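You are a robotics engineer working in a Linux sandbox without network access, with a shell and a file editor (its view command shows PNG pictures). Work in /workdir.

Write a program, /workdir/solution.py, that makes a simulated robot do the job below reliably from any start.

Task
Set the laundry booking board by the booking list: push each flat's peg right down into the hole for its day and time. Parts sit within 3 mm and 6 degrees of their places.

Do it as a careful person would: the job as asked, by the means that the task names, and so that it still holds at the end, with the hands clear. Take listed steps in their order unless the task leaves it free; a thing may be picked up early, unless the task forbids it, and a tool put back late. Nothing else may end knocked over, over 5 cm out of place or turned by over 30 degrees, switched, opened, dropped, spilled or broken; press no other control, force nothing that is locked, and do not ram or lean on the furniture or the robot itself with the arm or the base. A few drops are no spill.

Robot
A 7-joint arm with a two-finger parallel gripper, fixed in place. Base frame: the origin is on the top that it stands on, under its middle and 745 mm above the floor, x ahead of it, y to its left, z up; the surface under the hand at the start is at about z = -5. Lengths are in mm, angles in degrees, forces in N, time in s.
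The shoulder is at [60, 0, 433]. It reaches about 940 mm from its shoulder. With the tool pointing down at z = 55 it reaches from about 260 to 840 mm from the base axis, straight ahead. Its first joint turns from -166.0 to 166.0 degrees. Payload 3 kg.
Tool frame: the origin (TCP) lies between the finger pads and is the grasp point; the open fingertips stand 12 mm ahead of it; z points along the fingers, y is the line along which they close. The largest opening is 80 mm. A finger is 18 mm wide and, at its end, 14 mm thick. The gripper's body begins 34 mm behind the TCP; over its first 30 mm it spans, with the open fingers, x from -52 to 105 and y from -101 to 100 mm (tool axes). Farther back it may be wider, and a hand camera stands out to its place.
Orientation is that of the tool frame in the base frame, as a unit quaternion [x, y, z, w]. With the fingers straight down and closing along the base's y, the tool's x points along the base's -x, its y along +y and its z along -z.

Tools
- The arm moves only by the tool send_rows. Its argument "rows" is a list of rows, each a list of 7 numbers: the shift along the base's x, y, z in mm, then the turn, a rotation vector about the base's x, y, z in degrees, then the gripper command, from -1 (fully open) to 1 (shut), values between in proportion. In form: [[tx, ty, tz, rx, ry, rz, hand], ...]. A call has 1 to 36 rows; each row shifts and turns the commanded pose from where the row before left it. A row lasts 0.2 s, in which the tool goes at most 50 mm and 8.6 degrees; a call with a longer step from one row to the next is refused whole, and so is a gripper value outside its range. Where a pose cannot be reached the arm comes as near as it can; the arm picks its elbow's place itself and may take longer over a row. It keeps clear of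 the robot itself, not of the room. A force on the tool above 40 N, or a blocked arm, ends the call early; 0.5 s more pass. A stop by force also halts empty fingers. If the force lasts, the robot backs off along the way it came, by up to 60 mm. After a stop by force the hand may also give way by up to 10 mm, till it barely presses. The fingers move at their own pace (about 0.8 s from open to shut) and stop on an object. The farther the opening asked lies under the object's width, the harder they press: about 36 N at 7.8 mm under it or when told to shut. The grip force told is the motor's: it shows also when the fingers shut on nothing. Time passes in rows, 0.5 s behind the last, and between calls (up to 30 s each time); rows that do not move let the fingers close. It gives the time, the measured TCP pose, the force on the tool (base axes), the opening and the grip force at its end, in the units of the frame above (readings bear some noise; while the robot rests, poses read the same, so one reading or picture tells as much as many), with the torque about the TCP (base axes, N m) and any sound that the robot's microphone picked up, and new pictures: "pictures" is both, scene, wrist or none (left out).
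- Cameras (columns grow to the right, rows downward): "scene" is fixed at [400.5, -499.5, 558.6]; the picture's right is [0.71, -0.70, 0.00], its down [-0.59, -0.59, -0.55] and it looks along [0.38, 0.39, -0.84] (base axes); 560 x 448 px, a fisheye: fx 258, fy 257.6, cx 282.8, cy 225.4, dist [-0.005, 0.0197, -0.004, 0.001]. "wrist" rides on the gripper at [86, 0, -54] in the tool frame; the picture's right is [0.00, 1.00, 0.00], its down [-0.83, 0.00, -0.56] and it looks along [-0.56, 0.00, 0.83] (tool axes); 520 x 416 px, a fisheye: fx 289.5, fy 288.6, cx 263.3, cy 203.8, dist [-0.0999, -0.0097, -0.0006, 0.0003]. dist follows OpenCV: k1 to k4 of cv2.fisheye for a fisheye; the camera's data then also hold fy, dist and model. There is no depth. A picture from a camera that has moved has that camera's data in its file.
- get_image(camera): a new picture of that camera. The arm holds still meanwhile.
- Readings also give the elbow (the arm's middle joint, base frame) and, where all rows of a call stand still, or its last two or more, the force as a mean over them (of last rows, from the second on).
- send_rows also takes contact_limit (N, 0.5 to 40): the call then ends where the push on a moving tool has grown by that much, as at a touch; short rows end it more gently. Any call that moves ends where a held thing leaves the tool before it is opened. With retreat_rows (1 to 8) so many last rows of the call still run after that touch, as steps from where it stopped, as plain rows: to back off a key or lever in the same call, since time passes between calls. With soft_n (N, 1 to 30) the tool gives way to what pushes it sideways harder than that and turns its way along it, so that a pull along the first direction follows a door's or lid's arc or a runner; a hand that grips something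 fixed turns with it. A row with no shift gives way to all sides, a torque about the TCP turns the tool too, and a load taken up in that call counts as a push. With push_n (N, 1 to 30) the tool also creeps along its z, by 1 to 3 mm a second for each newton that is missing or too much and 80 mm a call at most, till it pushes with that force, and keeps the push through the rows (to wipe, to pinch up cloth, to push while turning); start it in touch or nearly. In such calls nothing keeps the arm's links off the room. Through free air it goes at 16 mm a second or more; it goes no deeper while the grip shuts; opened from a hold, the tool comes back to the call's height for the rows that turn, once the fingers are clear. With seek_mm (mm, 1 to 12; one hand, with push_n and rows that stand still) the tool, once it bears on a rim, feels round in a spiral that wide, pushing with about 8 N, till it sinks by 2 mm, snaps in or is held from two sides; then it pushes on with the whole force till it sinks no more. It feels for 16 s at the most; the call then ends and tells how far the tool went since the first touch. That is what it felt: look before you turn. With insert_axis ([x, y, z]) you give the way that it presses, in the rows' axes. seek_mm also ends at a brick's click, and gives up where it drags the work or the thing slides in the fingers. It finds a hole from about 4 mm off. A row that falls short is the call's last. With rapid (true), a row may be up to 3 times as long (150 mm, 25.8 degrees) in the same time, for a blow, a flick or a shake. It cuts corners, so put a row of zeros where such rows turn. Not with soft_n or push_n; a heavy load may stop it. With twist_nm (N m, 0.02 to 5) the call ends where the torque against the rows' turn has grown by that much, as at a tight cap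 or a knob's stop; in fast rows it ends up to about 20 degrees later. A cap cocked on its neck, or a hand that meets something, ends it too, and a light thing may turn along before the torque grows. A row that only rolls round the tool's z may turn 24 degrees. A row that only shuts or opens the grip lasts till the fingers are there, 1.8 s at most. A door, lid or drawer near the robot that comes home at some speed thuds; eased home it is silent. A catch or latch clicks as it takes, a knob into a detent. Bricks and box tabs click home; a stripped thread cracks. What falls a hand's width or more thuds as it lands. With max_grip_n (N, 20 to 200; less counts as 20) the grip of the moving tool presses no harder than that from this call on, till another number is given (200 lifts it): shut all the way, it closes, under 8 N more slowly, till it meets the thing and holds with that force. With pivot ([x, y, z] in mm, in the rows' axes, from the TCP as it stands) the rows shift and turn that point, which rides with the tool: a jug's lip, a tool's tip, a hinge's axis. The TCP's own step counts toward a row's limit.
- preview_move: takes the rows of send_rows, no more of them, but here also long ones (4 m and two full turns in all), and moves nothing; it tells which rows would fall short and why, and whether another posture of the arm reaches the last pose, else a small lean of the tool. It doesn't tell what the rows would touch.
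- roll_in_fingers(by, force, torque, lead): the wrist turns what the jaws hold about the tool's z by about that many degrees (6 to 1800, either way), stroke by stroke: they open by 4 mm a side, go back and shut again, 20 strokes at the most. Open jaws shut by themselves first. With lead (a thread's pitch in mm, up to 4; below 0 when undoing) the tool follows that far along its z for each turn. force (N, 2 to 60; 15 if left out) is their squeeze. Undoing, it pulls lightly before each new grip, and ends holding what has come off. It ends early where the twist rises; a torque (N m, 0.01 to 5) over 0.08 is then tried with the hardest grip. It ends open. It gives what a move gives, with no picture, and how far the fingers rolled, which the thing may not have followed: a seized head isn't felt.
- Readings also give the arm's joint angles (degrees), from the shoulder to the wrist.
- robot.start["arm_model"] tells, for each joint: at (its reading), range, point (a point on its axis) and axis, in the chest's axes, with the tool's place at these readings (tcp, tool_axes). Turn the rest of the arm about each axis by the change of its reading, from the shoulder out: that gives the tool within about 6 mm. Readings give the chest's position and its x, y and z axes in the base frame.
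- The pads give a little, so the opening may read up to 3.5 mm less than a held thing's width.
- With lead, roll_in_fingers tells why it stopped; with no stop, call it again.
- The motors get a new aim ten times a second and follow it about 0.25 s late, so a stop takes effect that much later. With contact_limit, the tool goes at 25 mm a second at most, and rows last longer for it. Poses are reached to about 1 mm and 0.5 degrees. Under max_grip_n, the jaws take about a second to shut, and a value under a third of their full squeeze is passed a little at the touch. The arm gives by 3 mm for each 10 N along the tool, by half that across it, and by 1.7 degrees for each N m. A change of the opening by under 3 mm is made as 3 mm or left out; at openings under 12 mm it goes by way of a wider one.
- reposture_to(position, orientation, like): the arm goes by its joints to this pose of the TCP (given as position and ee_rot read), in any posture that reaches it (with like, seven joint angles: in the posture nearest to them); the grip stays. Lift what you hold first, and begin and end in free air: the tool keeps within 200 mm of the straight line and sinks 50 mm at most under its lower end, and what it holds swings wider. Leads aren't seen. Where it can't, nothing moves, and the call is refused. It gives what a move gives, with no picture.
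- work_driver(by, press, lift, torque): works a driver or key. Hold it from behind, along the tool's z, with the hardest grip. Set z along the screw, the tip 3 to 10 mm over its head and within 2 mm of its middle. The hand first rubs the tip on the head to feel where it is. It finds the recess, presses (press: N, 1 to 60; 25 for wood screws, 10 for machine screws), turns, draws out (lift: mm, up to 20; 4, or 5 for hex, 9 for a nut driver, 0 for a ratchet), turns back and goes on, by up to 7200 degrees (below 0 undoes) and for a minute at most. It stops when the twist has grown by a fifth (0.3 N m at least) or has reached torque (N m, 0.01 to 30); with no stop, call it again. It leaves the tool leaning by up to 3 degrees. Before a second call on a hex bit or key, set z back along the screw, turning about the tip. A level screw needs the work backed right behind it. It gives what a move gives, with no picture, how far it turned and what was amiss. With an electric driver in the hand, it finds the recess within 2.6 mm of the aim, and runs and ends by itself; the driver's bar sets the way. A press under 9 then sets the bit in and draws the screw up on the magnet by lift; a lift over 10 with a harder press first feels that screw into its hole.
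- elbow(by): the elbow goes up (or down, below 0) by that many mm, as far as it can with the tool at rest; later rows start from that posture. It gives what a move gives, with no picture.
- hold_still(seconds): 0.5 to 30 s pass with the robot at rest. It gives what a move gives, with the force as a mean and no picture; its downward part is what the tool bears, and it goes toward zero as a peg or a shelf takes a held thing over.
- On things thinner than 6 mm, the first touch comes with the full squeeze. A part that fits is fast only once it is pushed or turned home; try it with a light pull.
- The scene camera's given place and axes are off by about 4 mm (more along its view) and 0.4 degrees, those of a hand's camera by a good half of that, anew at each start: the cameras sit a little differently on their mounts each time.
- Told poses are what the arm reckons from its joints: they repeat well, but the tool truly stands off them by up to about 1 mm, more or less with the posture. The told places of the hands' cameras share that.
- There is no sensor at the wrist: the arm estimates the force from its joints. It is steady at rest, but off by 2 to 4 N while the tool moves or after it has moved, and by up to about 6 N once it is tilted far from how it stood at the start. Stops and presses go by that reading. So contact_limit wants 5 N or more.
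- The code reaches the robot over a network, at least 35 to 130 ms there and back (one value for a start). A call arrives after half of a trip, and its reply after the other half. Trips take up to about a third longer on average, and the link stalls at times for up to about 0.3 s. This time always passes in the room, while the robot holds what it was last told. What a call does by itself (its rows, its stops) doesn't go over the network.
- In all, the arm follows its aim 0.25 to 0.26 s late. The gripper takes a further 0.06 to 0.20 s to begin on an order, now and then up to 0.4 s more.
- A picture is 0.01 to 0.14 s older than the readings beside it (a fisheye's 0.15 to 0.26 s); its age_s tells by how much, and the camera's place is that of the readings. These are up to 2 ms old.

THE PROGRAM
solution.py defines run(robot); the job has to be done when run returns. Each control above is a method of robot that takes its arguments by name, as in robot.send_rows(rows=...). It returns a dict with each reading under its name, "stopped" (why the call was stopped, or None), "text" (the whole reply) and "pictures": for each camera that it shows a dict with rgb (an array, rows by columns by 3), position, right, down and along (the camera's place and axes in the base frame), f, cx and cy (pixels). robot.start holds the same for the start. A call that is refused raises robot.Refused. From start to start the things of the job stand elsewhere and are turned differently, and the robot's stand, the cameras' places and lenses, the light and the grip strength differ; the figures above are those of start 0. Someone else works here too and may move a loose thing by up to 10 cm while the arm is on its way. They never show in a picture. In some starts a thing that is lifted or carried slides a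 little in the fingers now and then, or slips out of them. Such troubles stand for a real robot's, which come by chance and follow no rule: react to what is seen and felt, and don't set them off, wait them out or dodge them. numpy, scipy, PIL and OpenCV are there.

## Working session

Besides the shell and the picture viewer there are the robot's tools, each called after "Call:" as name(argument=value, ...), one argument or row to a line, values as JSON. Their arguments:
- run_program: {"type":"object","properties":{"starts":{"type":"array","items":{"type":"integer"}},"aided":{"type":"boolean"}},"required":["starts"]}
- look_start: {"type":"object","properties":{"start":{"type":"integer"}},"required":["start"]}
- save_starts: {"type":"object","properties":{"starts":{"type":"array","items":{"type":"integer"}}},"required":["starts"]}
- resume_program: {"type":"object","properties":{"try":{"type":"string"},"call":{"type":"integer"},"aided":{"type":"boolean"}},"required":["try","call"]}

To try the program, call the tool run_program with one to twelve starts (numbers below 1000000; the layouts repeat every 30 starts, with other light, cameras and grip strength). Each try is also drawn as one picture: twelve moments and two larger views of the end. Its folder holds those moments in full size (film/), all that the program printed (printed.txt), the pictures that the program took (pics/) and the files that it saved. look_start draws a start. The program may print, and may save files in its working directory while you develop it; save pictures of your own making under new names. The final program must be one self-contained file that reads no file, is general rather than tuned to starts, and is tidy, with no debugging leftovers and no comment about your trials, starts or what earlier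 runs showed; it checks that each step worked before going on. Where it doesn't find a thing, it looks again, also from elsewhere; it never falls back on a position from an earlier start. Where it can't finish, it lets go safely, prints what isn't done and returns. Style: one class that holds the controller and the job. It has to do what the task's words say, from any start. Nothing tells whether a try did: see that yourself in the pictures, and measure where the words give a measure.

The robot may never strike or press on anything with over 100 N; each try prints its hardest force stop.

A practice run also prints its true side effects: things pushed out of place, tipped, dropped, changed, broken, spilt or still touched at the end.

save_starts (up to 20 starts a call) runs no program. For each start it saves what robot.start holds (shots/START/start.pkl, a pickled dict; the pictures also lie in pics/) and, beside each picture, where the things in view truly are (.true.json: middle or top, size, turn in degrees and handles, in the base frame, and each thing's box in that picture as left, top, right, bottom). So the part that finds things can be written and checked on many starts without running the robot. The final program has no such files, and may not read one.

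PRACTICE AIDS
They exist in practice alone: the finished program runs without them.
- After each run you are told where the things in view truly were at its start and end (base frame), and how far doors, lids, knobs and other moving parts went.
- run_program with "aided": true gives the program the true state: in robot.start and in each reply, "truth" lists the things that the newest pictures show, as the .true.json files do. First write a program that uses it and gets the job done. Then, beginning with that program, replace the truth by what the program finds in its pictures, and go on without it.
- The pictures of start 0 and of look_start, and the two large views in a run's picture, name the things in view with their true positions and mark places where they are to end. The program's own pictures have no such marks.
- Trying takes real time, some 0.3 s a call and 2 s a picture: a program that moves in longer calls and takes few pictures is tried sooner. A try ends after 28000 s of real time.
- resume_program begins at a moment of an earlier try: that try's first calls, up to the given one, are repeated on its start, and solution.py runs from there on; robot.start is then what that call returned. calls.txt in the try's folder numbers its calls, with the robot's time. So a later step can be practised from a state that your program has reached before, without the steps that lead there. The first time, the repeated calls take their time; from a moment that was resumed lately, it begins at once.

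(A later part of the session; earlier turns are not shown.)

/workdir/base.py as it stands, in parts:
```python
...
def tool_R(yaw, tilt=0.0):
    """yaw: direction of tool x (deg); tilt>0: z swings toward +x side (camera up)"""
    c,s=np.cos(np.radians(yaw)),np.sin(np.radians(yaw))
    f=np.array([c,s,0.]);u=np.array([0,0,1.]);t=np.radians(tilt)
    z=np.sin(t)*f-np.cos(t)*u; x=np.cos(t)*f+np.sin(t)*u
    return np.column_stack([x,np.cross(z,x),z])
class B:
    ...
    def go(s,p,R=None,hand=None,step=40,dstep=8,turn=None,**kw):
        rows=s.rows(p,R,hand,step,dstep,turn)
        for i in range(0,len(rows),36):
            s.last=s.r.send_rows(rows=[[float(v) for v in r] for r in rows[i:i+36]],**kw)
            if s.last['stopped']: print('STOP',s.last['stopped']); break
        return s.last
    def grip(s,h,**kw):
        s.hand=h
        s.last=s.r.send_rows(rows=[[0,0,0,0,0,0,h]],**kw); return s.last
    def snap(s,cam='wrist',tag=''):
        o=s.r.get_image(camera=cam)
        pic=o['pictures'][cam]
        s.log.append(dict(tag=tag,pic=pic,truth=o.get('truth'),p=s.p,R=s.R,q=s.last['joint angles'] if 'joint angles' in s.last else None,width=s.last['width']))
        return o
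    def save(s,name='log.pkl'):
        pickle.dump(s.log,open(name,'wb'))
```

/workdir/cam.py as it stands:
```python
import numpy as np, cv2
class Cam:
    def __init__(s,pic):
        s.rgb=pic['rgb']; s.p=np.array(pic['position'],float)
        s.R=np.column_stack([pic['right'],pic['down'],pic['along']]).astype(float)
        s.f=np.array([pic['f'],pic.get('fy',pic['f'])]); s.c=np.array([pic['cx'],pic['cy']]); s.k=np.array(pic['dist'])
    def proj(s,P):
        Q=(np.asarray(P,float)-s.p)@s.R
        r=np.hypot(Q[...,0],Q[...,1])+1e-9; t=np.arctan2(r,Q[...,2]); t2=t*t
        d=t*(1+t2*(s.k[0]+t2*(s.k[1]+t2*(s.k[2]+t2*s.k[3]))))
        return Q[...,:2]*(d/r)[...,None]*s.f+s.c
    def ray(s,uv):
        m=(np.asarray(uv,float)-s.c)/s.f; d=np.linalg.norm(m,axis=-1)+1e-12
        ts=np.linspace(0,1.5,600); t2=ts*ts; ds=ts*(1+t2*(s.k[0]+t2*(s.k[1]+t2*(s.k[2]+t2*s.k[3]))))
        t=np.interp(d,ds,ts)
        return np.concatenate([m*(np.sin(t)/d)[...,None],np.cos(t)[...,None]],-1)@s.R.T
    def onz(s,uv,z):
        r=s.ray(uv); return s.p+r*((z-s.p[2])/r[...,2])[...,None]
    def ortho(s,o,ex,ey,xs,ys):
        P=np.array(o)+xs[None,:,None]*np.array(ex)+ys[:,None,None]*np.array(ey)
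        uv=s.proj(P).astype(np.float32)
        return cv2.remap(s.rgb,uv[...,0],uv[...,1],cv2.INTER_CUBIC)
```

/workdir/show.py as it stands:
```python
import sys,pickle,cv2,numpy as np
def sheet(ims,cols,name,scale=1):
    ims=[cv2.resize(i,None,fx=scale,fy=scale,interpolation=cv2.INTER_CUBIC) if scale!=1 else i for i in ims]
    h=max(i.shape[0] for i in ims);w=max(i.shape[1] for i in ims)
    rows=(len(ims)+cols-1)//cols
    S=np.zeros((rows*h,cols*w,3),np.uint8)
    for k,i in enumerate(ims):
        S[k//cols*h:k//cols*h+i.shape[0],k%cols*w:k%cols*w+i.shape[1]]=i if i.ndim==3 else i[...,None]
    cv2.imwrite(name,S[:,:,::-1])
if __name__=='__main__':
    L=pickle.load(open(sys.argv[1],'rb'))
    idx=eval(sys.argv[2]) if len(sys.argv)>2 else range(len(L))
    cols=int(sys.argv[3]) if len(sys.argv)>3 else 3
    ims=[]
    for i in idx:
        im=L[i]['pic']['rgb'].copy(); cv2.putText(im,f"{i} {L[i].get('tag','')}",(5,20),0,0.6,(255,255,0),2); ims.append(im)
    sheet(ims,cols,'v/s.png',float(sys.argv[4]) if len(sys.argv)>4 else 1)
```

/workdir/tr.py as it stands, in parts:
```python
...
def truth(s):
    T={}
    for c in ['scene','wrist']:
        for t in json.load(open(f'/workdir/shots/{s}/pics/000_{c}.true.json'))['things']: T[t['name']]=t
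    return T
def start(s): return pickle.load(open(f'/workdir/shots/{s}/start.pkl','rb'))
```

View /workdir/v/s.png

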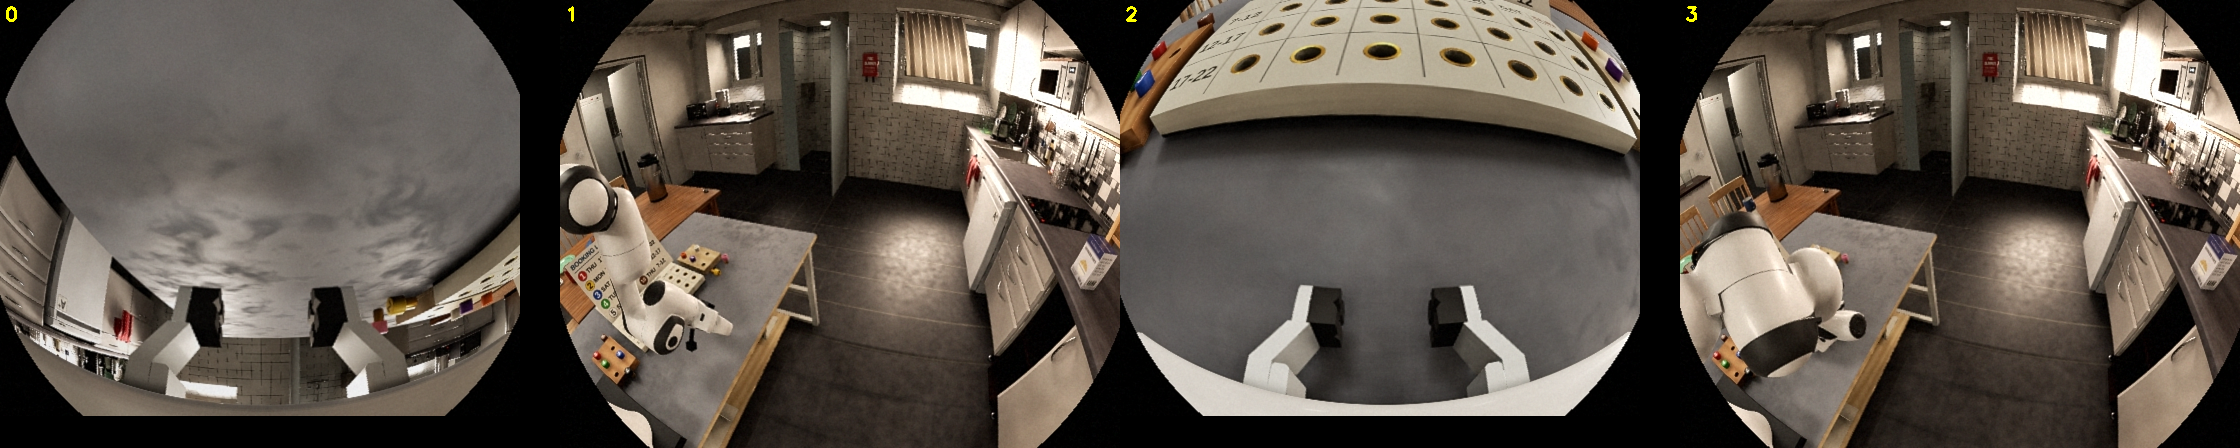

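```bash
cd /workdir; cat > e2.py <<'E'
def brief(o): return (o['stopped'] or '')[:60],o['position'],o['ft_force'],o['width'],o['grip_force'],o['joint angles'],o['time_s']
def run(robot):
    b=B(robot)
    b.go([400,100,320],hand=0.2); 
    b.go([520,60,150]); 
    b.go([520,60,150],tool_R(270,0))
    for t in [-15,-22,-28,-35,-42,-50,-58]:
        R=tool_R(270,t); P=np.array([520,60,110.])
        o=b.go(P,R)
        o=b.go([P[0],P[1],85 if t<-30 else 45],R)
        o=b.go([P[0],P[1],-5],R,step=3,contact_limit=6)
        print(t,brief(o))
        if t in(-42,): b.snap()
        b.go(P)
    b.go([520,60,150],tool_R(270,0))
    b.go([520,60,150],tool_R(180,0))
    # orange peg in block -> WED 12-17
    a=np.radians(-2); ex=np.array([np.cos(a),np.sin(a),0]); ey=np.array([-np.sin(a),np.cos(a),0])
    H=np.array([496,321,32])+ex*(-108+92)+ey*(-22)
    b.go([239,417,150],tool_R(270,0),hand=-0.1)
    b.go([239,417,80]); b.snap()
    b.go([239,417,34],step=10); b.snap()
    print(brief(b.grip(1))); b.snap()
    b.go([239,417,90]); b.snap()
    b.go(H+[0,0,60]); b.snap()
    b.go(H+[0,0,40]); b.snap()
    for i in range(14):
        o=b.go(b.p+[0,0,-2.5]); print(brief(o))
        if o['ft_force'][2]>25: break
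    print(o['text']); b.snap()
    b.grip(-0.1); b.go(H+[0,0,60]); b.snap()
    b.save()
E
sed -i "s/print('STOP',s.last\['stopped'\]); break/break/" base.py
cat base.py e2.py > solution.py
```

```text
(no output)
```

Call:
run_program(
  starts=[28],
  aided=true,
)

```text
start 28: the program ran to its end; ended at 83 s after 65 calls; force stops 2, the hardest at 40 N; side effects: none; picture: runs/006_start28/film.png
truly, at the start (base frame, mm): booking board middle [496.0, 321.0, 16.0], turned -2.0 degrees; red booking peg middle [168.0, 375.0, 29.0], turned 0.0 degrees; yellow booking peg middle [738.0, 184.0, 13.0], turned -178.0 degrees; blue booking peg middle [232.0, 277.0, 29.0], turned 0.0 degrees; green booking peg middle [168.0, 310.0, 29.0], turned 0.0 degrees; white booking peg middle [810.0, 347.0, 29.0], turned -2.0 degrees; orange booking peg middle [748.0, 381.0, 29.0], turned -2.0 degrees; black booking peg middle [205.0, 203.0, 21.0], turned 180.0 degrees; pink booking peg middle [811.0, 178.0, 21.0], turned -162.0 degrees; purple booking peg middle [745.0, 316.0, 29.0], turned -2.0 degrees; brown booking peg middle [239.0, 417.0, 21.0], turned 102.0 degrees; brown peg block middle [200.0, 310.0, 15.0], turned 0.0 degrees; booking list middle [520.0, 557.0, 133.0], turned -1.0 degrees
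truly, at the end (base frame, mm): booking board middle [496.0, 321.0, 16.0], turned -2.0 degrees; red booking peg middle [168.0, 375.0, 29.0], turned 0.0 degrees; yellow booking peg middle [738.0, 184.0, 13.0], turned -178.0 degrees; blue booking peg middle [232.0, 277.0, 29.0], turned 0.0 degrees; green booking peg middle [168.0, 310.0, 29.0], turned 0.0 degrees; white booking peg middle [810.0, 347.0, 29.0], turned -2.0 degrees; orange booking peg middle [748.0, 381.0, 29.0], turned -2.0 degrees; black booking peg middle [205.0, 203.0, 21.0], turned 180.0 degrees; pink booking peg middle [811.0, 178.0, 21.0], turned -162.0 degrees; purple booking peg middle [745.0, 316.0, 29.0], turned -2.0 degrees; brown booking peg middle [480.0, 300.0, 31.0], turned 102.0 degrees; booking list middle [520.0, 557.0, 133.0], turned -1.0 degrees; brown peg block middle [200.0, 310.0, 15.0], turned 0.0 degrees; beige peg block middle [777.0, 315.0, 15.0], turned -2.0 degrees
32.0, 0.0, [-39.8, 53.4, 34.1, 128.1, 40.6, 20.6, -145.0], 39.7)
-50 ('stopped in row 17: the force on the tool changed by as much ', [519.7, 60.0, 41.5], [-0.1, 1.1, 0.7], 32.0, 0.0, [-45.2, 54.3, 36.2, 127.4, 42.0, 28.0, -148.5], 46.6)
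-58 ('stopped in row 12: the force on the tool changed by as much ', [520.6, 60.4, 55.8], [2.3, -1.1, -1.0], 32.0, 0.0, [-50.0, 56.1, 37.8, 126.1, 41.3, 35.4, -150.2], 52.3)
('', [239.2, 416.8, 33.9], [0.2, -1.3, 2.2], 25.2, 29.8, [65.2, 40.2, 0.4, 137.4, -5.6, 2.3, -18.9], 65.3)
('', [479.1, 300.0, 69.6], [-0.1, 0.5, 2.1], 25.2, 29.9, [31.1, 38.0, 3.2, 128.8, -8.2, 13.2, -48.4], 70.0)
('', [479.2, 299.8, 67.3], [-0.2, 0.9, 1.3], 25.2, 29.7, [31.1, 38.4, 3.1, 128.7, -8.3, 13.0, -48.4], 70.8)
('', [479.5, 300.0, 64.6], [-0.9, 1.0, 1.7], 25.2, 30.3, [31.2, 38.8, 3.0, 128.4, -8.3, 12.8, -48.3], 71.6)
('', [479.3, 300.0, 62.0], [-0.2, -0.1, 2.3], 25.2, 30.3, [31.2, 39.2, 3.0, 128.2, -8.3, 12.6, -48.3], 72.3)
('', [479.6, 300.2, 59.5], [0.0, -0.6, 2.8], 25.2, 30.2, [31.3, 39.7, 2.9, 128.0, -8.4, 12.4, -48.3], 73.1)
('', [479.4, 300.1, 57.3], [-0.7, -1.9, 3.6], 25.2, 30.2, [31.3, 40.0, 2.9, 127.8, -8.4, 12.2, -48.2], 73.9)
('', [479.5, 300.1, 54.6], [-0.7, -1.9, 3.7], 25.2, 30.3, [31.4, 40.5, 2.8, 127.6, -8.5, 12.0, -48.2], 74.6)
('', [479.4, 299.9, 52.2], [0.3, -1.2, 3.4], 25.2, 30.3, [31.4, 40.9, 2.8, 127.4, -8.5, 11.8, -48.2], 75.4)
('', [479.2, 299.7, 49.3], [-0.3, -0.2, 2.5], 25.2, 30.1, [31.5, 41.3, 2.7, 127.3, -8.6, 11.5, -48.1], 76.2)
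('', [479.5, 299.5, 47.1], [0.3, -1.7, 2.6], 25.2, 30.7, [31.5, 41.7, 2.6, 127.1, -8.6, 11.3, -48.1], 76.9)
('', [479.5, 299.9, 44.6], [-0.1, -1.7, 3.2], 25.2, 30.5, [31.5, 42.1, 2.6, 126.8, -8.6, 11.1, -48.1], 77.7)
('', [479.4, 299.9, 44.4], [-2.0, -2.6, 8.7], 25.2, 29.6, [31.6, 42.1, 2.6, 126.7, -8.7, 11.2, -48.0], 78.5)
('', [479.4, 299.9, 44.4], [-5.5, -5.0, 17.2], 25.2, 29.3, [31.6, 42.2, 2.5, 126.7, -8.7, 11.3, -48.0], 79.2)
('', [479.5, 299.9, 44.4], [-7.0, -6.2, 22.3], 25.2, 29.8, [31.6, 42.2, 2.5, 126.7, -8.7, 11.3, -48.0], 80.0)
time_s: 80.0
position: [479.5, 299.9, 44.4]
ee_rot: [-0.707, 0.707, 0.0, 0.0]
ft_force: [-7.0, -6.2, 22.3]
torque: [0.05, 0.06, 0.25]
width: 25.2
grip_force: 29.8
joint angles: [31.6, 42.2, 2.5, 126.7, -8.7, 11.3, -48.0]
elbow: [291.0, 145.9, 612.0]
joints allow a turn about the tool's z of: [220.0, -200.0]
chest position: [0.0, -0.2, 433.0]
chest axes: [[1.0, 0.0, 0.0003], [0.0, 1.0, 0.0002], [-0.0003, -0.0002, 1.0]]
stops so far: 2, the hardest at 40 N
```

```bash
cd /workdir; head -7 runs/006_start28/printed.txt | cut -c1-220; cat runs/006_start28/calls.txt | head -34 | tr '\n' ';'; python3 show.py runs/006_start28/log.pkl "range(9)" 5 0.8
```

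```text
-15 ('stopped in row 13: the force on the tool changed by as much ', [520.2, 60.0, 14.3], [-1.9, -1.6, 3.2], 31.7, 0.1, [-12.5, 46.3, 18.2, 132.0, 31.2, 3.6, -120.7], 12.2)
-22 ('stopped in row 12: the force on the tool changed by as much ', [520.2, 59.3, 14.7], [0.1, -0.5, 2.2], 31.7, 0.0, [-22.1, 48.3, 24.8, 131.1, 35.5, 6.5, -130.0], 18.1)
-28 ('stopped in row 12: the force on the tool passed its limit at', [520.6, 60.1, 15.2], [1.0, -0.7, 3.6], 32.0, 0.0, [-28.4, 50.3, 28.8, 130.1, 37.9, 9.4, -135.8], 23.8)
-35 ('stopped in row 26: the force on the tool passed its limit at', [519.6, 60.1, 15.6], [-0.5, -1.4, 2.6], 32.0, 0.0, [-35.0, 52.9, 32.2, 128.9, 39.6, 14.0, -141.4], 32.2)
-42 ('stopped in row 21: the force on the tool changed by as much ', [521.0, 59.9, 27.0], [1.9, 0.7, 2.7], 32.0, 0.0, [-39.8, 53.4, 34.1, 128.1, 40.6, 20.6, -145.0], 39.7)
-50 ('stopped in row 17: the force on the tool changed by as much ', [519.7, 60.0, 41.5], [-0.1, 1.1, 0.7], 32.0, 0.0, [-45.2, 54.3, 36.2, 127.4, 42.0, 28.0, -148.5], 46.6)
-58 ('stopped in row 12: the force on the tool changed by as much ', [520.6, 60.4, 55.8], [2.3, -1.1, -1.0], 32.0, 0.0, [-50.0, 56.1, 37.8, 126.1, 41.3, 35.4, -150.2], 52.3)
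1 2.4 s send_rows;2 4.1 s send_rows;3 7.1 s send_rows;4 8.1 s send_rows;5 9.0 s send_rows;6 12.2 s send_rows;7 13.4 s send_rows;8 14.1 s send_rows;9 15.1 s send_rows;10 18.1 s send_rows;11 19.2 s send_rows;12 20.0 s send_rows;13 21.0 s send_rows;14 23.8 s send_rows;15 25.0 s send_rows;16 25.8 s send_rows;17 26.5 s send_rows;18 32.2 s send_rows;19 33.4 s send_rows;20 34.1 s send_rows;21 34.9 s send_rows;22 39.7 s send_rows;23 39.7 s get_image;24 40.9 s send_rows;25 41.9 s send_rows;26 42.6 s send_rows;27 46.6 s send_rows;28 47.6 s send_rows;29 48.5 s send_rows;30 49.3 s send_rows;31 52.3 s send_rows;32 53.3 s send_rows;33 55.5 s send_rows;34 58.4 s send_rows;
```

View /workdir/v/s.png

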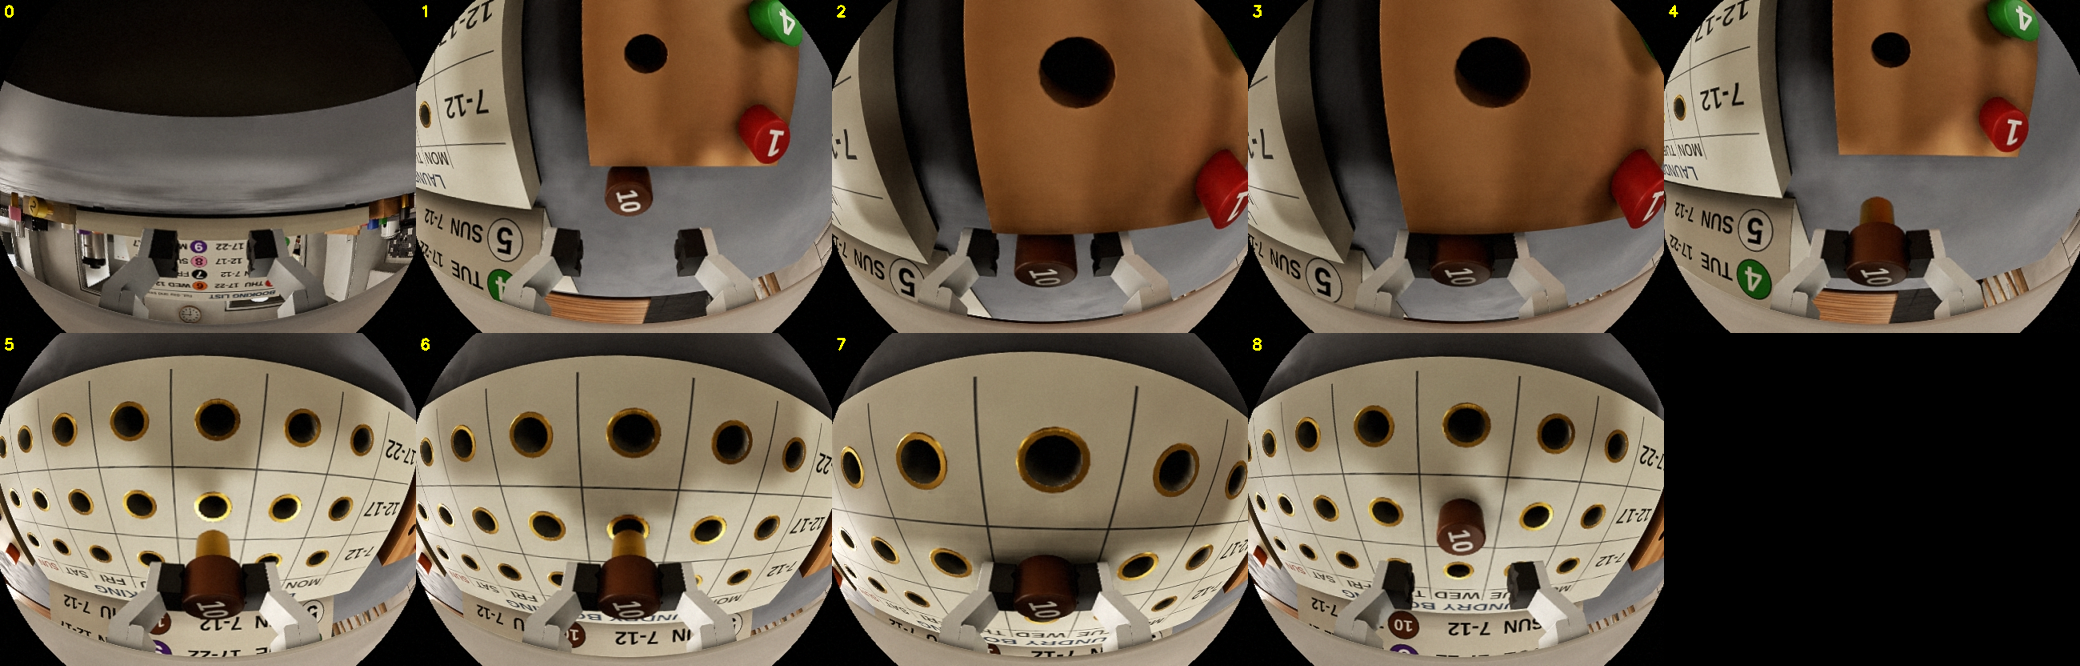

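```bash
cd /workdir; cat > m4.py <<'E'
from cam import *; from show import sheet; from tr import *
L=pickle.load(open('runs/004_start0/log.pkl','rb'))
# list: start 0 centre (225,-100), yaw 90 ; sweep lean and foot offset for photo consistency
ex=np.array([0,1.,0]); ey=np.array([-1.,0,0]); C=np.array([225,-100,-5.])
cams=[Cam(L[i]['pic']) for i in (11,8)]+[Cam(start(0)['pictures']['wrist'])]
def view(c,lean,off,xs,ys):
    up=ey*np.sin(np.radians(lean))+np.array([0,0,np.cos(np.radians(lean))])
    return c.ortho(C+ey*off,ex,up,xs,ys)
xs=np.arange(-190,190,2.);ys=np.arange(200,10,-2.)
best=[]
for lean in np.arange(10,40,1.):
  for off in np.arange(-110,-70,1.):
    a,b=[cv2.cvtColor(view(c,lean,off,xs,ys),cv2.COLOR_RGB2GRAY).astype(np.float32) for c in cams[:2]]
    a=a-cv2.blur(a,(15,15));b=b-cv2.blur(b,(15,15))
    best.append(((a*b).sum()/np.sqrt((a*a).sum()*(b*b).sum()),lean,off))
best.sort(reverse=True);print(np.round(best[:4],2))
_,lean,off=best[0]
ims=[view(c,lean,off,np.arange(-230,230,1.),np.arange(320,-20,-1.)) for c in cams]
for s in (9,11,13,21,25):
    T=truth(s)['booking list'];a=np.radians(T['yaw']);ex=np.array([np.cos(a),np.sin(a),0]); ey=np.array([-np.sin(a),np.cos(a),0]);C=np.array([*T['centre'][:2],T['foot_top_z'][0]])
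    ims.append(view(Cam(start(s)['pictures']['scene']),lean,off,np.arange(-230,230,1.),np.arange(320,-20,-1.)))
for im in ims:
    for k in range(20,340,50): cv2.line(im,(0,k),(8,k),(0,255,0),1)
    for k in range(30,460,50): cv2.line(im,(k,0),(k,8),(0,255,0),1)
sheet(ims,4,'v/s.png')
# block holes from truth
for s in (2,4,21,26):
    T=truth(s)
    for n,b in T.items():
        if 'block' in n:
            a=np.radians(b['yaw']); R=np.array([[np.cos(a),np.sin(a)],[-np.sin(a),np.cos(a)]])
            print(s,n,[(m[:3],tuple(int(round(v)) for v in R@(np.array(t['centre'][:2])-b['centre'][:2]))) for m,t in T.items() if 'booking peg' in m and t['centre'][2]-b['centre'][2]==14 and np.linalg.norm(np.array(t['centre'])-b['centre'])<120])
E
python3 m4.py
```

```text
[[  0.66  29.   -91.  ]
 [  0.63  29.   -90.  ]
 [  0.6   30.   -93.  ]
 [  0.6   28.   -88.  ]]
2 beige peg block [('yel', (-32, -65)), ('whi', (31, 33)), ('ora', (-32, 65)), ('pin', (31, -33)), ('pur', (-32, 0))]
4 beige peg block [('yel', (-32, -65)), ('ora', (-32, 65)), ('pur', (-32, 0))]
21 brown peg block [('red', (-32, 66)), ('blu', (32, -33)), ('gre', (-32, 1)), ('bla', (-32, -64)), ('bro', (32, 33))]
26 brown peg block [('red', (-31, 66)), ('blu', (31, -33)), ('gre', (-32, 0)), ('bro', (32, 33))]
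```

View /workdir/v/s.png

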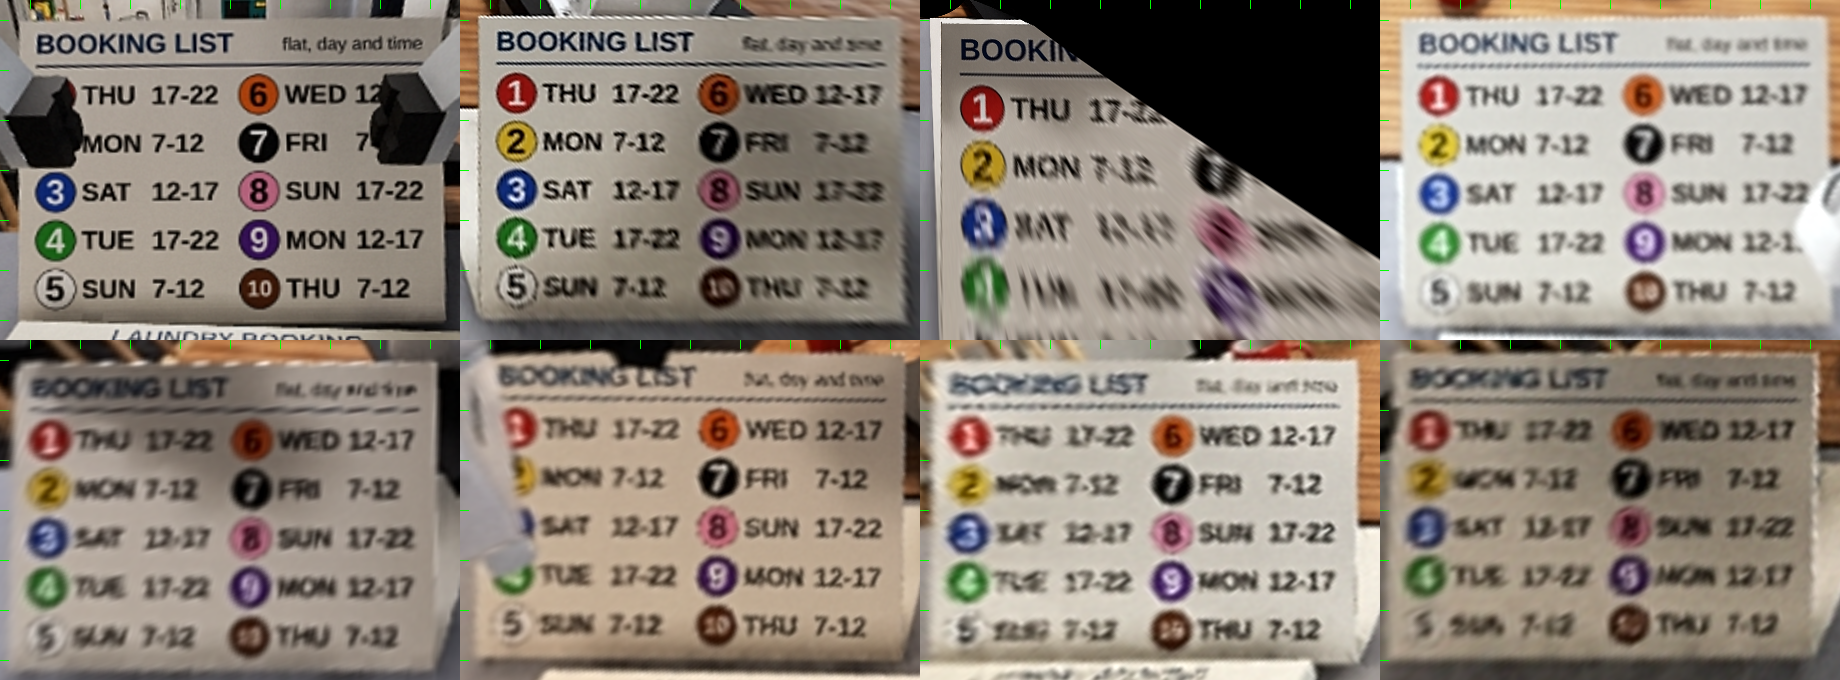

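```bash
cd /workdir; cat > kin.py <<'E'
import numpy as np
SHOULDER=np.array([60.,0,433])
DH=[(0,333,0),(0,0,-90),(0,316,90),(82.5,0,90),(-82.5,384,-90),(0,0,90),(88,0,90),(0,207,0)]
JS=np.array([1,1,1,-1,1,-1,1.]); JO=np.array([0,0,0,0,0,180,45.])
RANGE=np.array([[-164,164],[-99,99],[-164,164],[6,174],[-164,164],[-33,179],[-209,119.]])
def fk(J):
    J=np.atleast_2d(J); q=np.radians(np.column_stack([J*JS+JO,np.full(len(J),135.)]))
    T=np.tile(np.eye(4),(len(J),1,1)); T[:,:3,3]=[60,0,100]; out=[]
    for (a,d,al),t in zip(DH,q.T):
        ca,sa=np.cos(np.radians(al)),np.sin(np.radians(al)); c,s=np.cos(t),np.sin(t); o=np.ones_like(t)
        A=np.array([[c,-s,0*o,a*o],[s*ca,c*ca,-sa*o,-sa*d*o],[s*sa,c*sa,ca*o,ca*d*o],[0*o,0*o,0*o,o]]).transpose(2,0,1)
        T=T@A; out.append(T)
    return np.stack(out,1)
def ik(p,R,step=2.,margin=1.):
    j7=np.arange(RANGE[6,0]+margin,RANGE[6,1]-margin,step)
    j7=np.tile(j7,4); n=len(j7)//4; s6=np.repeat([1,-1,1,-1],n); s2=np.repeat([1,1,-1,-1],n)
    a=np.radians(j7+180)[:,None]
    x6=np.cos(a)*R[:,0]-np.sin(a)*R[:,1]; y6=-R[:,2]
    V=p-207*R[:,2]-88*x6-SHOULDER
    L1,L2=np.hypot(316,82.5),np.hypot(384,82.5)
    dot=lambda a,b:(a*b).sum(-1)
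    with np.errstate(invalid='ignore'):
        q4=-np.arctan2(82.5*700,384*316-82.5**2)-np.arccos((dot(V,V)-L1**2-L2**2)/(2*L1*L2))
        c4,s4=np.cos(q4)[:,None],np.sin(q4)[:,None]
        vx=316*s4+82.5*c4-82.5; vy=316*c4-82.5*s4+384
        u,w=dot(V,x6),dot(V,y6)
        q6=np.arctan2(u,w)+s6*np.arccos(vy[:,0]/np.hypot(u,w))
        c6,s6=np.cos(q6)[:,None],np.sin(q6)[:,None]
        y4=s6*x6+c6*y6; x5=c6*x6-s6*y6; x4=(V-vy*y4)/vx
        q5=np.arctan2(-dot(x5,np.cross(x4,y4)),dot(x5,x4))
        z3=s4*x4+c4*y4; x3=c4*x4-s4*y4
        q2=s2*np.arccos(z3[:,2]); q1=np.arctan2(s2*z3[:,1],s2*z3[:,0])
        c1,s1=np.cos(q1),np.sin(q1)
        q3=np.arctan2(-s1*x3[:,0]+c1*x3[:,1],(c1*x3[:,0]+s1*x3[:,1])*np.cos(q2)-np.sin(q2)*x3[:,2])
        J=np.degrees(np.column_stack([q1,q2,q3,-q4,q5,np.pi-q6,np.radians(j7)]))
        J[:,5]=(J[:,5]+90)%360-90
        return J[((J>RANGE[:,0]+margin)&(J<RANGE[:,1]-margin)).all(1)]
E
cat > m5.py <<'E'
from kin import *; import time
np.set_printoptions(precision=1,suppress=True,linewidth=150)
for J in ([-47.7,39,.7,110.7,-.9,30.5,-46.2],[8.3,43.8,0.7,136.7,48.8,-0.7,-39.6],[-45.2,54.3,36.2,127.4,42.0,28.0,-148.5]):
    T=fk(J)[0,-1]; t=time.time(); S=ik(T[:3,3],T[:3,:3]); t=time.time()-t
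    print(len(S),t,np.abs(fk(S)[:,-1]-T).max(),S[np.abs(S-J).sum(1).argmin()])
from cam import *; import pickle
L=pickle.load(open('runs/005_start28/log.pkl','rb')); l=L[2]; c=Cam(l['pic']); print(l['width'])
for uv in [(178,288),(195,288),(222,288),(170,325),(128,358),(125,385),(222,345),(190,345),(328,288),(355,288),(362,325),(403,357)]:
    r=l['R'].T@c.ray(uv); o=l['R'].T@(c.p-l['p']); print(uv,o+r*(9-o[0])/r[0])
E
python3 m5.py
cat > e3.py <<'E'
def run(robot):
    np.set_printoptions(precision=1,suppress=True,linewidth=150)
    b=B(robot); b.go(b.p+[0,0,60])
    rng=np.random.default_rng(0)
    for i in range(14):
        while True:
            p=np.array([rng.uniform(330,700),rng.uniform(-250,150),rng.uniform(300,380) if i<4 else rng.uniform(150,250)]); R=tool_R(rng.uniform(0,360),rng.choice([0,0,30,50,-40]))
            S=ik(p,R,margin=5)
            if len(S): break
        q=S[(np.abs(S[:,2])+.3*np.abs(S[:,4])+rng.uniform(0,20,len(S))).argmin()]
        q0=np.array(b.last['joint angles']); t0=b.last['time_s']
        path=fk(q0+np.linspace(0,1,30)[:,None]*(q-q0))[:,-1,:3,3]
        if path[:,2].min()<120 or (path[:,1].max()>300): continue
        try: o=b.last=robot.reposture_to(position=p.tolist(),orientation=Rot.from_matrix(R).as_quat().tolist(),like=q.tolist())
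        except robot.Refused as e: print('REFUSED',e,q0,q); continue
        print('dq',np.abs(q-q0).max().round(),'len',np.linalg.norm(np.diff(path,axis=0),axis=1).sum().round(),'dt',round(o['time_s']-t0,1),'q',q,'err',np.array(o['joint angles'])-q,np.array(o['position'])-p,o['stopped'])
        if i==0: print(o['text'])
        q1=np.array(o['joint angles']); o=b.go(b.p+R[:,2]*60,step=15)
        S=ik(b.p,b.R,step=.25); print('   rows: moved',np.array(o['joint angles'])-q1,'nearest',S[((S-q1)**2).sum(1).argmin()]-q1)
    # look at the fixed camera
    C=np.array(robot.start['pictures']['scene']['position']); b.go([450,-100,350])
    R=tool_R(240,110); p=np.array([380,-250,520.]); S=ik(p,R,margin=5); q=S[np.abs(S[:,2]).argmin()]
    try:
        b.last=robot.reposture_to(position=p.tolist(),orientation=Rot.from_matrix(R).as_quat().tolist(),like=q.tolist()); b.snap(); b.snap('scene')
    except robot.Refused as e: print(e)
    b.save()
E
cat base.py kin.py e3.py > solution.py
```

```text
63 0.001065969467163086 5.115907697472721e-13 [-48.   39.    0.9 110.7  -1.2  30.5 -46. ]
130 0.0006232261657714844 4.547473508864641e-13 [  8.5  43.8   0.6 136.6  49.3  -0.6 -40. ]
103 0.000705718994140625 5.115907697472721e-13 [ -45.7   54.6   36.6  127.5   41.2   27.7 -148. ]
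32.0
(178, 288) [  9.  -29.8   7.6]
(195, 288) [  9.  -23.6   8.1]
(222, 288) [  9.  -14.1   8.7]
(170, 325) [  9.  -29.6  -8.6]
(128, 358) [  9.  -41.5 -24.4]
(125, 385) [  9.  -40.6 -34.9]
(222, 345) [  9.  -12.2 -14.3]
(190, 345) [  9.  -22.  -15.3]
(328, 288) [ 9.  22.3  8.1]
(355, 288) [ 9.  32.1  7.2]
(362, 325) [ 9.  31.4 -9. ]
(403, 357) [  9.   43.  -24.5]
```

Call:
run_program(
  starts=[28],
  aided=true,
)

```text
start 28: the program ran to its end; ended at 9 s after 5 calls; force stops 0; side effects: none; picture: runs/007_start28/film.png
truly, at the start (base frame, mm): booking board middle [496.0, 321.0, 16.0], turned -2.0 degrees; red booking peg middle [168.0, 375.0, 29.0], turned 0.0 degrees; yellow booking peg middle [738.0, 184.0, 13.0], turned -178.0 degrees; blue booking peg middle [232.0, 277.0, 29.0], turned 0.0 degrees; green booking peg middle [168.0, 310.0, 29.0], turned 0.0 degrees; white booking peg middle [810.0, 347.0, 29.0], turned -2.0 degrees; orange booking peg middle [748.0, 381.0, 29.0], turned -2.0 degrees; black booking peg middle [205.0, 203.0, 21.0], turned 180.0 degrees; pink booking peg middle [811.0, 178.0, 21.0], turned -162.0 degrees; purple booking peg middle [745.0, 316.0, 29.0], turned -2.0 degrees; brown booking peg middle [239.0, 417.0, 21.0], turned 102.0 degrees; brown peg block middle [200.0, 310.0, 15.0], turned 0.0 degrees; booking list middle [520.0, 557.0, 133.0], turned -1.0 degrees
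truly, at the end (base frame, mm): booking board middle [496.0, 321.0, 16.0], turned -2.0 degrees; red booking peg middle [168.0, 375.0, 29.0], turned 0.0 degrees; yellow booking peg middle [738.0, 184.0, 13.0], turned -178.0 degrees; blue booking peg middle [232.0, 277.0, 29.0], turned 0.0 degrees; green booking peg middle [168.0, 310.0, 29.0], turned 0.0 degrees; black booking peg middle [205.0, 203.0, 21.0], turned 180.0 degrees; pink booking peg middle [811.0, 178.0, 21.0], turned -162.0 degrees; brown booking peg middle [239.0, 417.0, 21.0], turned 102.0 degrees
```

```bash
cd /workdir; cp runs/007_start28/log.pkl v/log7.pkl; sed -i 's/b=B(robot); b.go(b.p+\[0,0,60\])/b=B(robot); b.go(b.p+[0,0,60]); b.go([450,100,360])/' e3.py; cat base.py kin.py e3.py > solution.py; python3 show.py v/log7.pkl "[0,1]" 2
```

```text
(no output)
```

Call:
run_program(
  starts=[28],
  aided=true,
)

```text
start 28: the program ran to its end; ended at 55 s after 20 calls; force stops 0; side effects: none; picture: runs/008_start28/film.png
truly, at the start (base frame, mm): booking board middle [496.0, 321.0, 16.0], turned -2.0 degrees; red booking peg middle [168.0, 375.0, 29.0], turned 0.0 degrees; yellow booking peg middle [738.0, 184.0, 13.0], turned -178.0 degrees; blue booking peg middle [232.0, 277.0, 29.0], turned 0.0 degrees; green booking peg middle [168.0, 310.0, 29.0], turned 0.0 degrees; white booking peg middle [810.0, 347.0, 29.0], turned -2.0 degrees; orange booking peg middle [748.0, 381.0, 29.0], turned -2.0 degrees; black booking peg middle [205.0, 203.0, 21.0], turned 180.0 degrees; pink booking peg middle [811.0, 178.0, 21.0], turned -162.0 degrees; purple booking peg middle [745.0, 316.0, 29.0], turned -2.0 degrees; brown booking peg middle [239.0, 417.0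, 21.0], turned 102.0 degrees; brown peg block middle [200.0, 310.0, 15.0], turned 0.0 degrees; booking list middle [520.0, 557.0, 133.0], turned -1.0 degrees
truly, at the end (base frame, mm): booking board middle [496.0, 321.0, 16.0], turned -2.0 degrees; red booking peg middle [168.0, 375.0, 29.0], turned 0.0 degrees; yellow booking peg middle [738.0, 184.0, 13.0], turned -178.0 degrees; blue booking peg middle [232.0, 277.0, 29.0], turned 0.0 degrees; green booking peg middle [168.0, 310.0, 29.0], turned 0.0 degrees; black booking peg middle [205.0, 203.0, 21.0], turned 180.0 degrees; pink booking peg middle [811.0, 178.0, 21.0], turned -162.0 degrees; brown booking peg middle [239.0, 417.0, 21.0], turned 102.0 degrees
dq 228.0 len 282.0 dt 6.1 q [ -12.7    6.4   -3.   131.1    0.5   42.5 -202. ] err [ 2.7  0.  -2.6  0.1  0.1  0.1  0.4] [-0.5  0.5  0. ] None
time_s: 9.8
position: [565.2, -141.6, 303.3]
ee_rot: [0.999, 0.049, -0.002, 0.002]
ft_force: [-0.1, -0.7, 5.3]
torque: [0.08, 0.19, 0.12]
width: 79.9
grip_force: 0.0
joint angles: [-10.0, 6.4, -5.6, 131.2, 0.6, 42.6, -201.6]
elbow: [174.0, -27.8, 738.0]
chest position: [0.1, -0.1, 433.0]
chest axes: [[1.0, 0.0, 0.0], [0.0, 1.0, 0.0], [0.0, 0.0, 1.0]]
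   rows: moved [-0.6  7.1  0.6  1.2  1.3 -8.4 -1.4] nearest [-0.4  7.1  0.4  1.2  1.3 -8.5 -1.4]
dq 313.0 len 265.0 dt 8.0 q [-34.  -36.3  40.8 161.5 -20.9  54.6 110. ] err [ 0.1  0.1 -0.1 -0.   0.   0.1 -0.3] [-0.3 -0.1  0.2] None
   rows: moved [ -9.    6.    2.    3.6  -8.5 -10.8   4.8] nearest [ -8.8   6.    1.8   3.6  -8.6 -10.8   4.8]
dq 304.0 len 35.0 dt 7.9 q [ -22.9  -34.6    2.4  167.1    1.8   47.5 -190. ] err [ 2.1  0.1 -2.2  0.  -2.1 -0.1  1.8] [ 0.2  0.4 -0.4] None
   rows: moved [  0.6  10.3  -0.9   3.3  -0.8 -13.6   0.5] nearest [ -0.   10.3  -0.2   3.3  -0.4 -13.6   0.2]
dq 78.0 len 353.0 dt 2.6 q [  -9.3   18.2   -2.   119.6  -43.4   21.9 -110. ] err [ 0.4  0.1 -0.2 -0.2 -0.2  0.3  0.4] [ 0.1  0.1 -0.3] None
   rows: moved [-0.3  9.2 -2.2 -5.7 -2.8 -4.1  2.3] nearest [-0.1  9.2 -2.4 -5.8 -2.8 -4.2  2.3]
dq 49.0 len 270.0 dt 1.9 q [ -35.8   11.3    4.9  139.7   -1.9   29.1 -156. ] err [-0.7 -0.2  0.7  0.3 -0.3 -0.5  0.1] [-0.3 -0.   0.1] None
   rows: moved [ 0.7  9.3 -1.2 -1.2 -2.4 -7.8  1.7] nearest [ 1.3  9.2 -1.7 -1.1 -1.9 -8.   1.4]
dq 216.0 len 306.0 dt 5.8 q [  2.9  -4.9   2.6 158.6   0.5  26.3  62. ] err [-4.8 -0.   4.9  0.1  0.5 -0.3 -0.3] [ 0.1 -0.2 -0.4] None
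   rows: moved [ -0.1  12.   -1.   -0.7  -4.9 -11.2   3.4] nearest [  0.8  12.   -1.8  -0.7  -4.6 -11.2   3.3]
dq 137.0 len 353.0 dt 4.0 q [-18.1  37.6  -3.  105.2   3.1  37.2 -72. ] err [-0.3 -0.   0.3  0.1 -0.2 -0.1  0.2] [-0.2 -0.1 -0.1] None
   rows: moved [-0.4  7.4  0.5 -2.5  0.1 -5.   0. ] nearest [-0.3  7.4  0.4 -2.4  0.4 -5.  -0.2]
```

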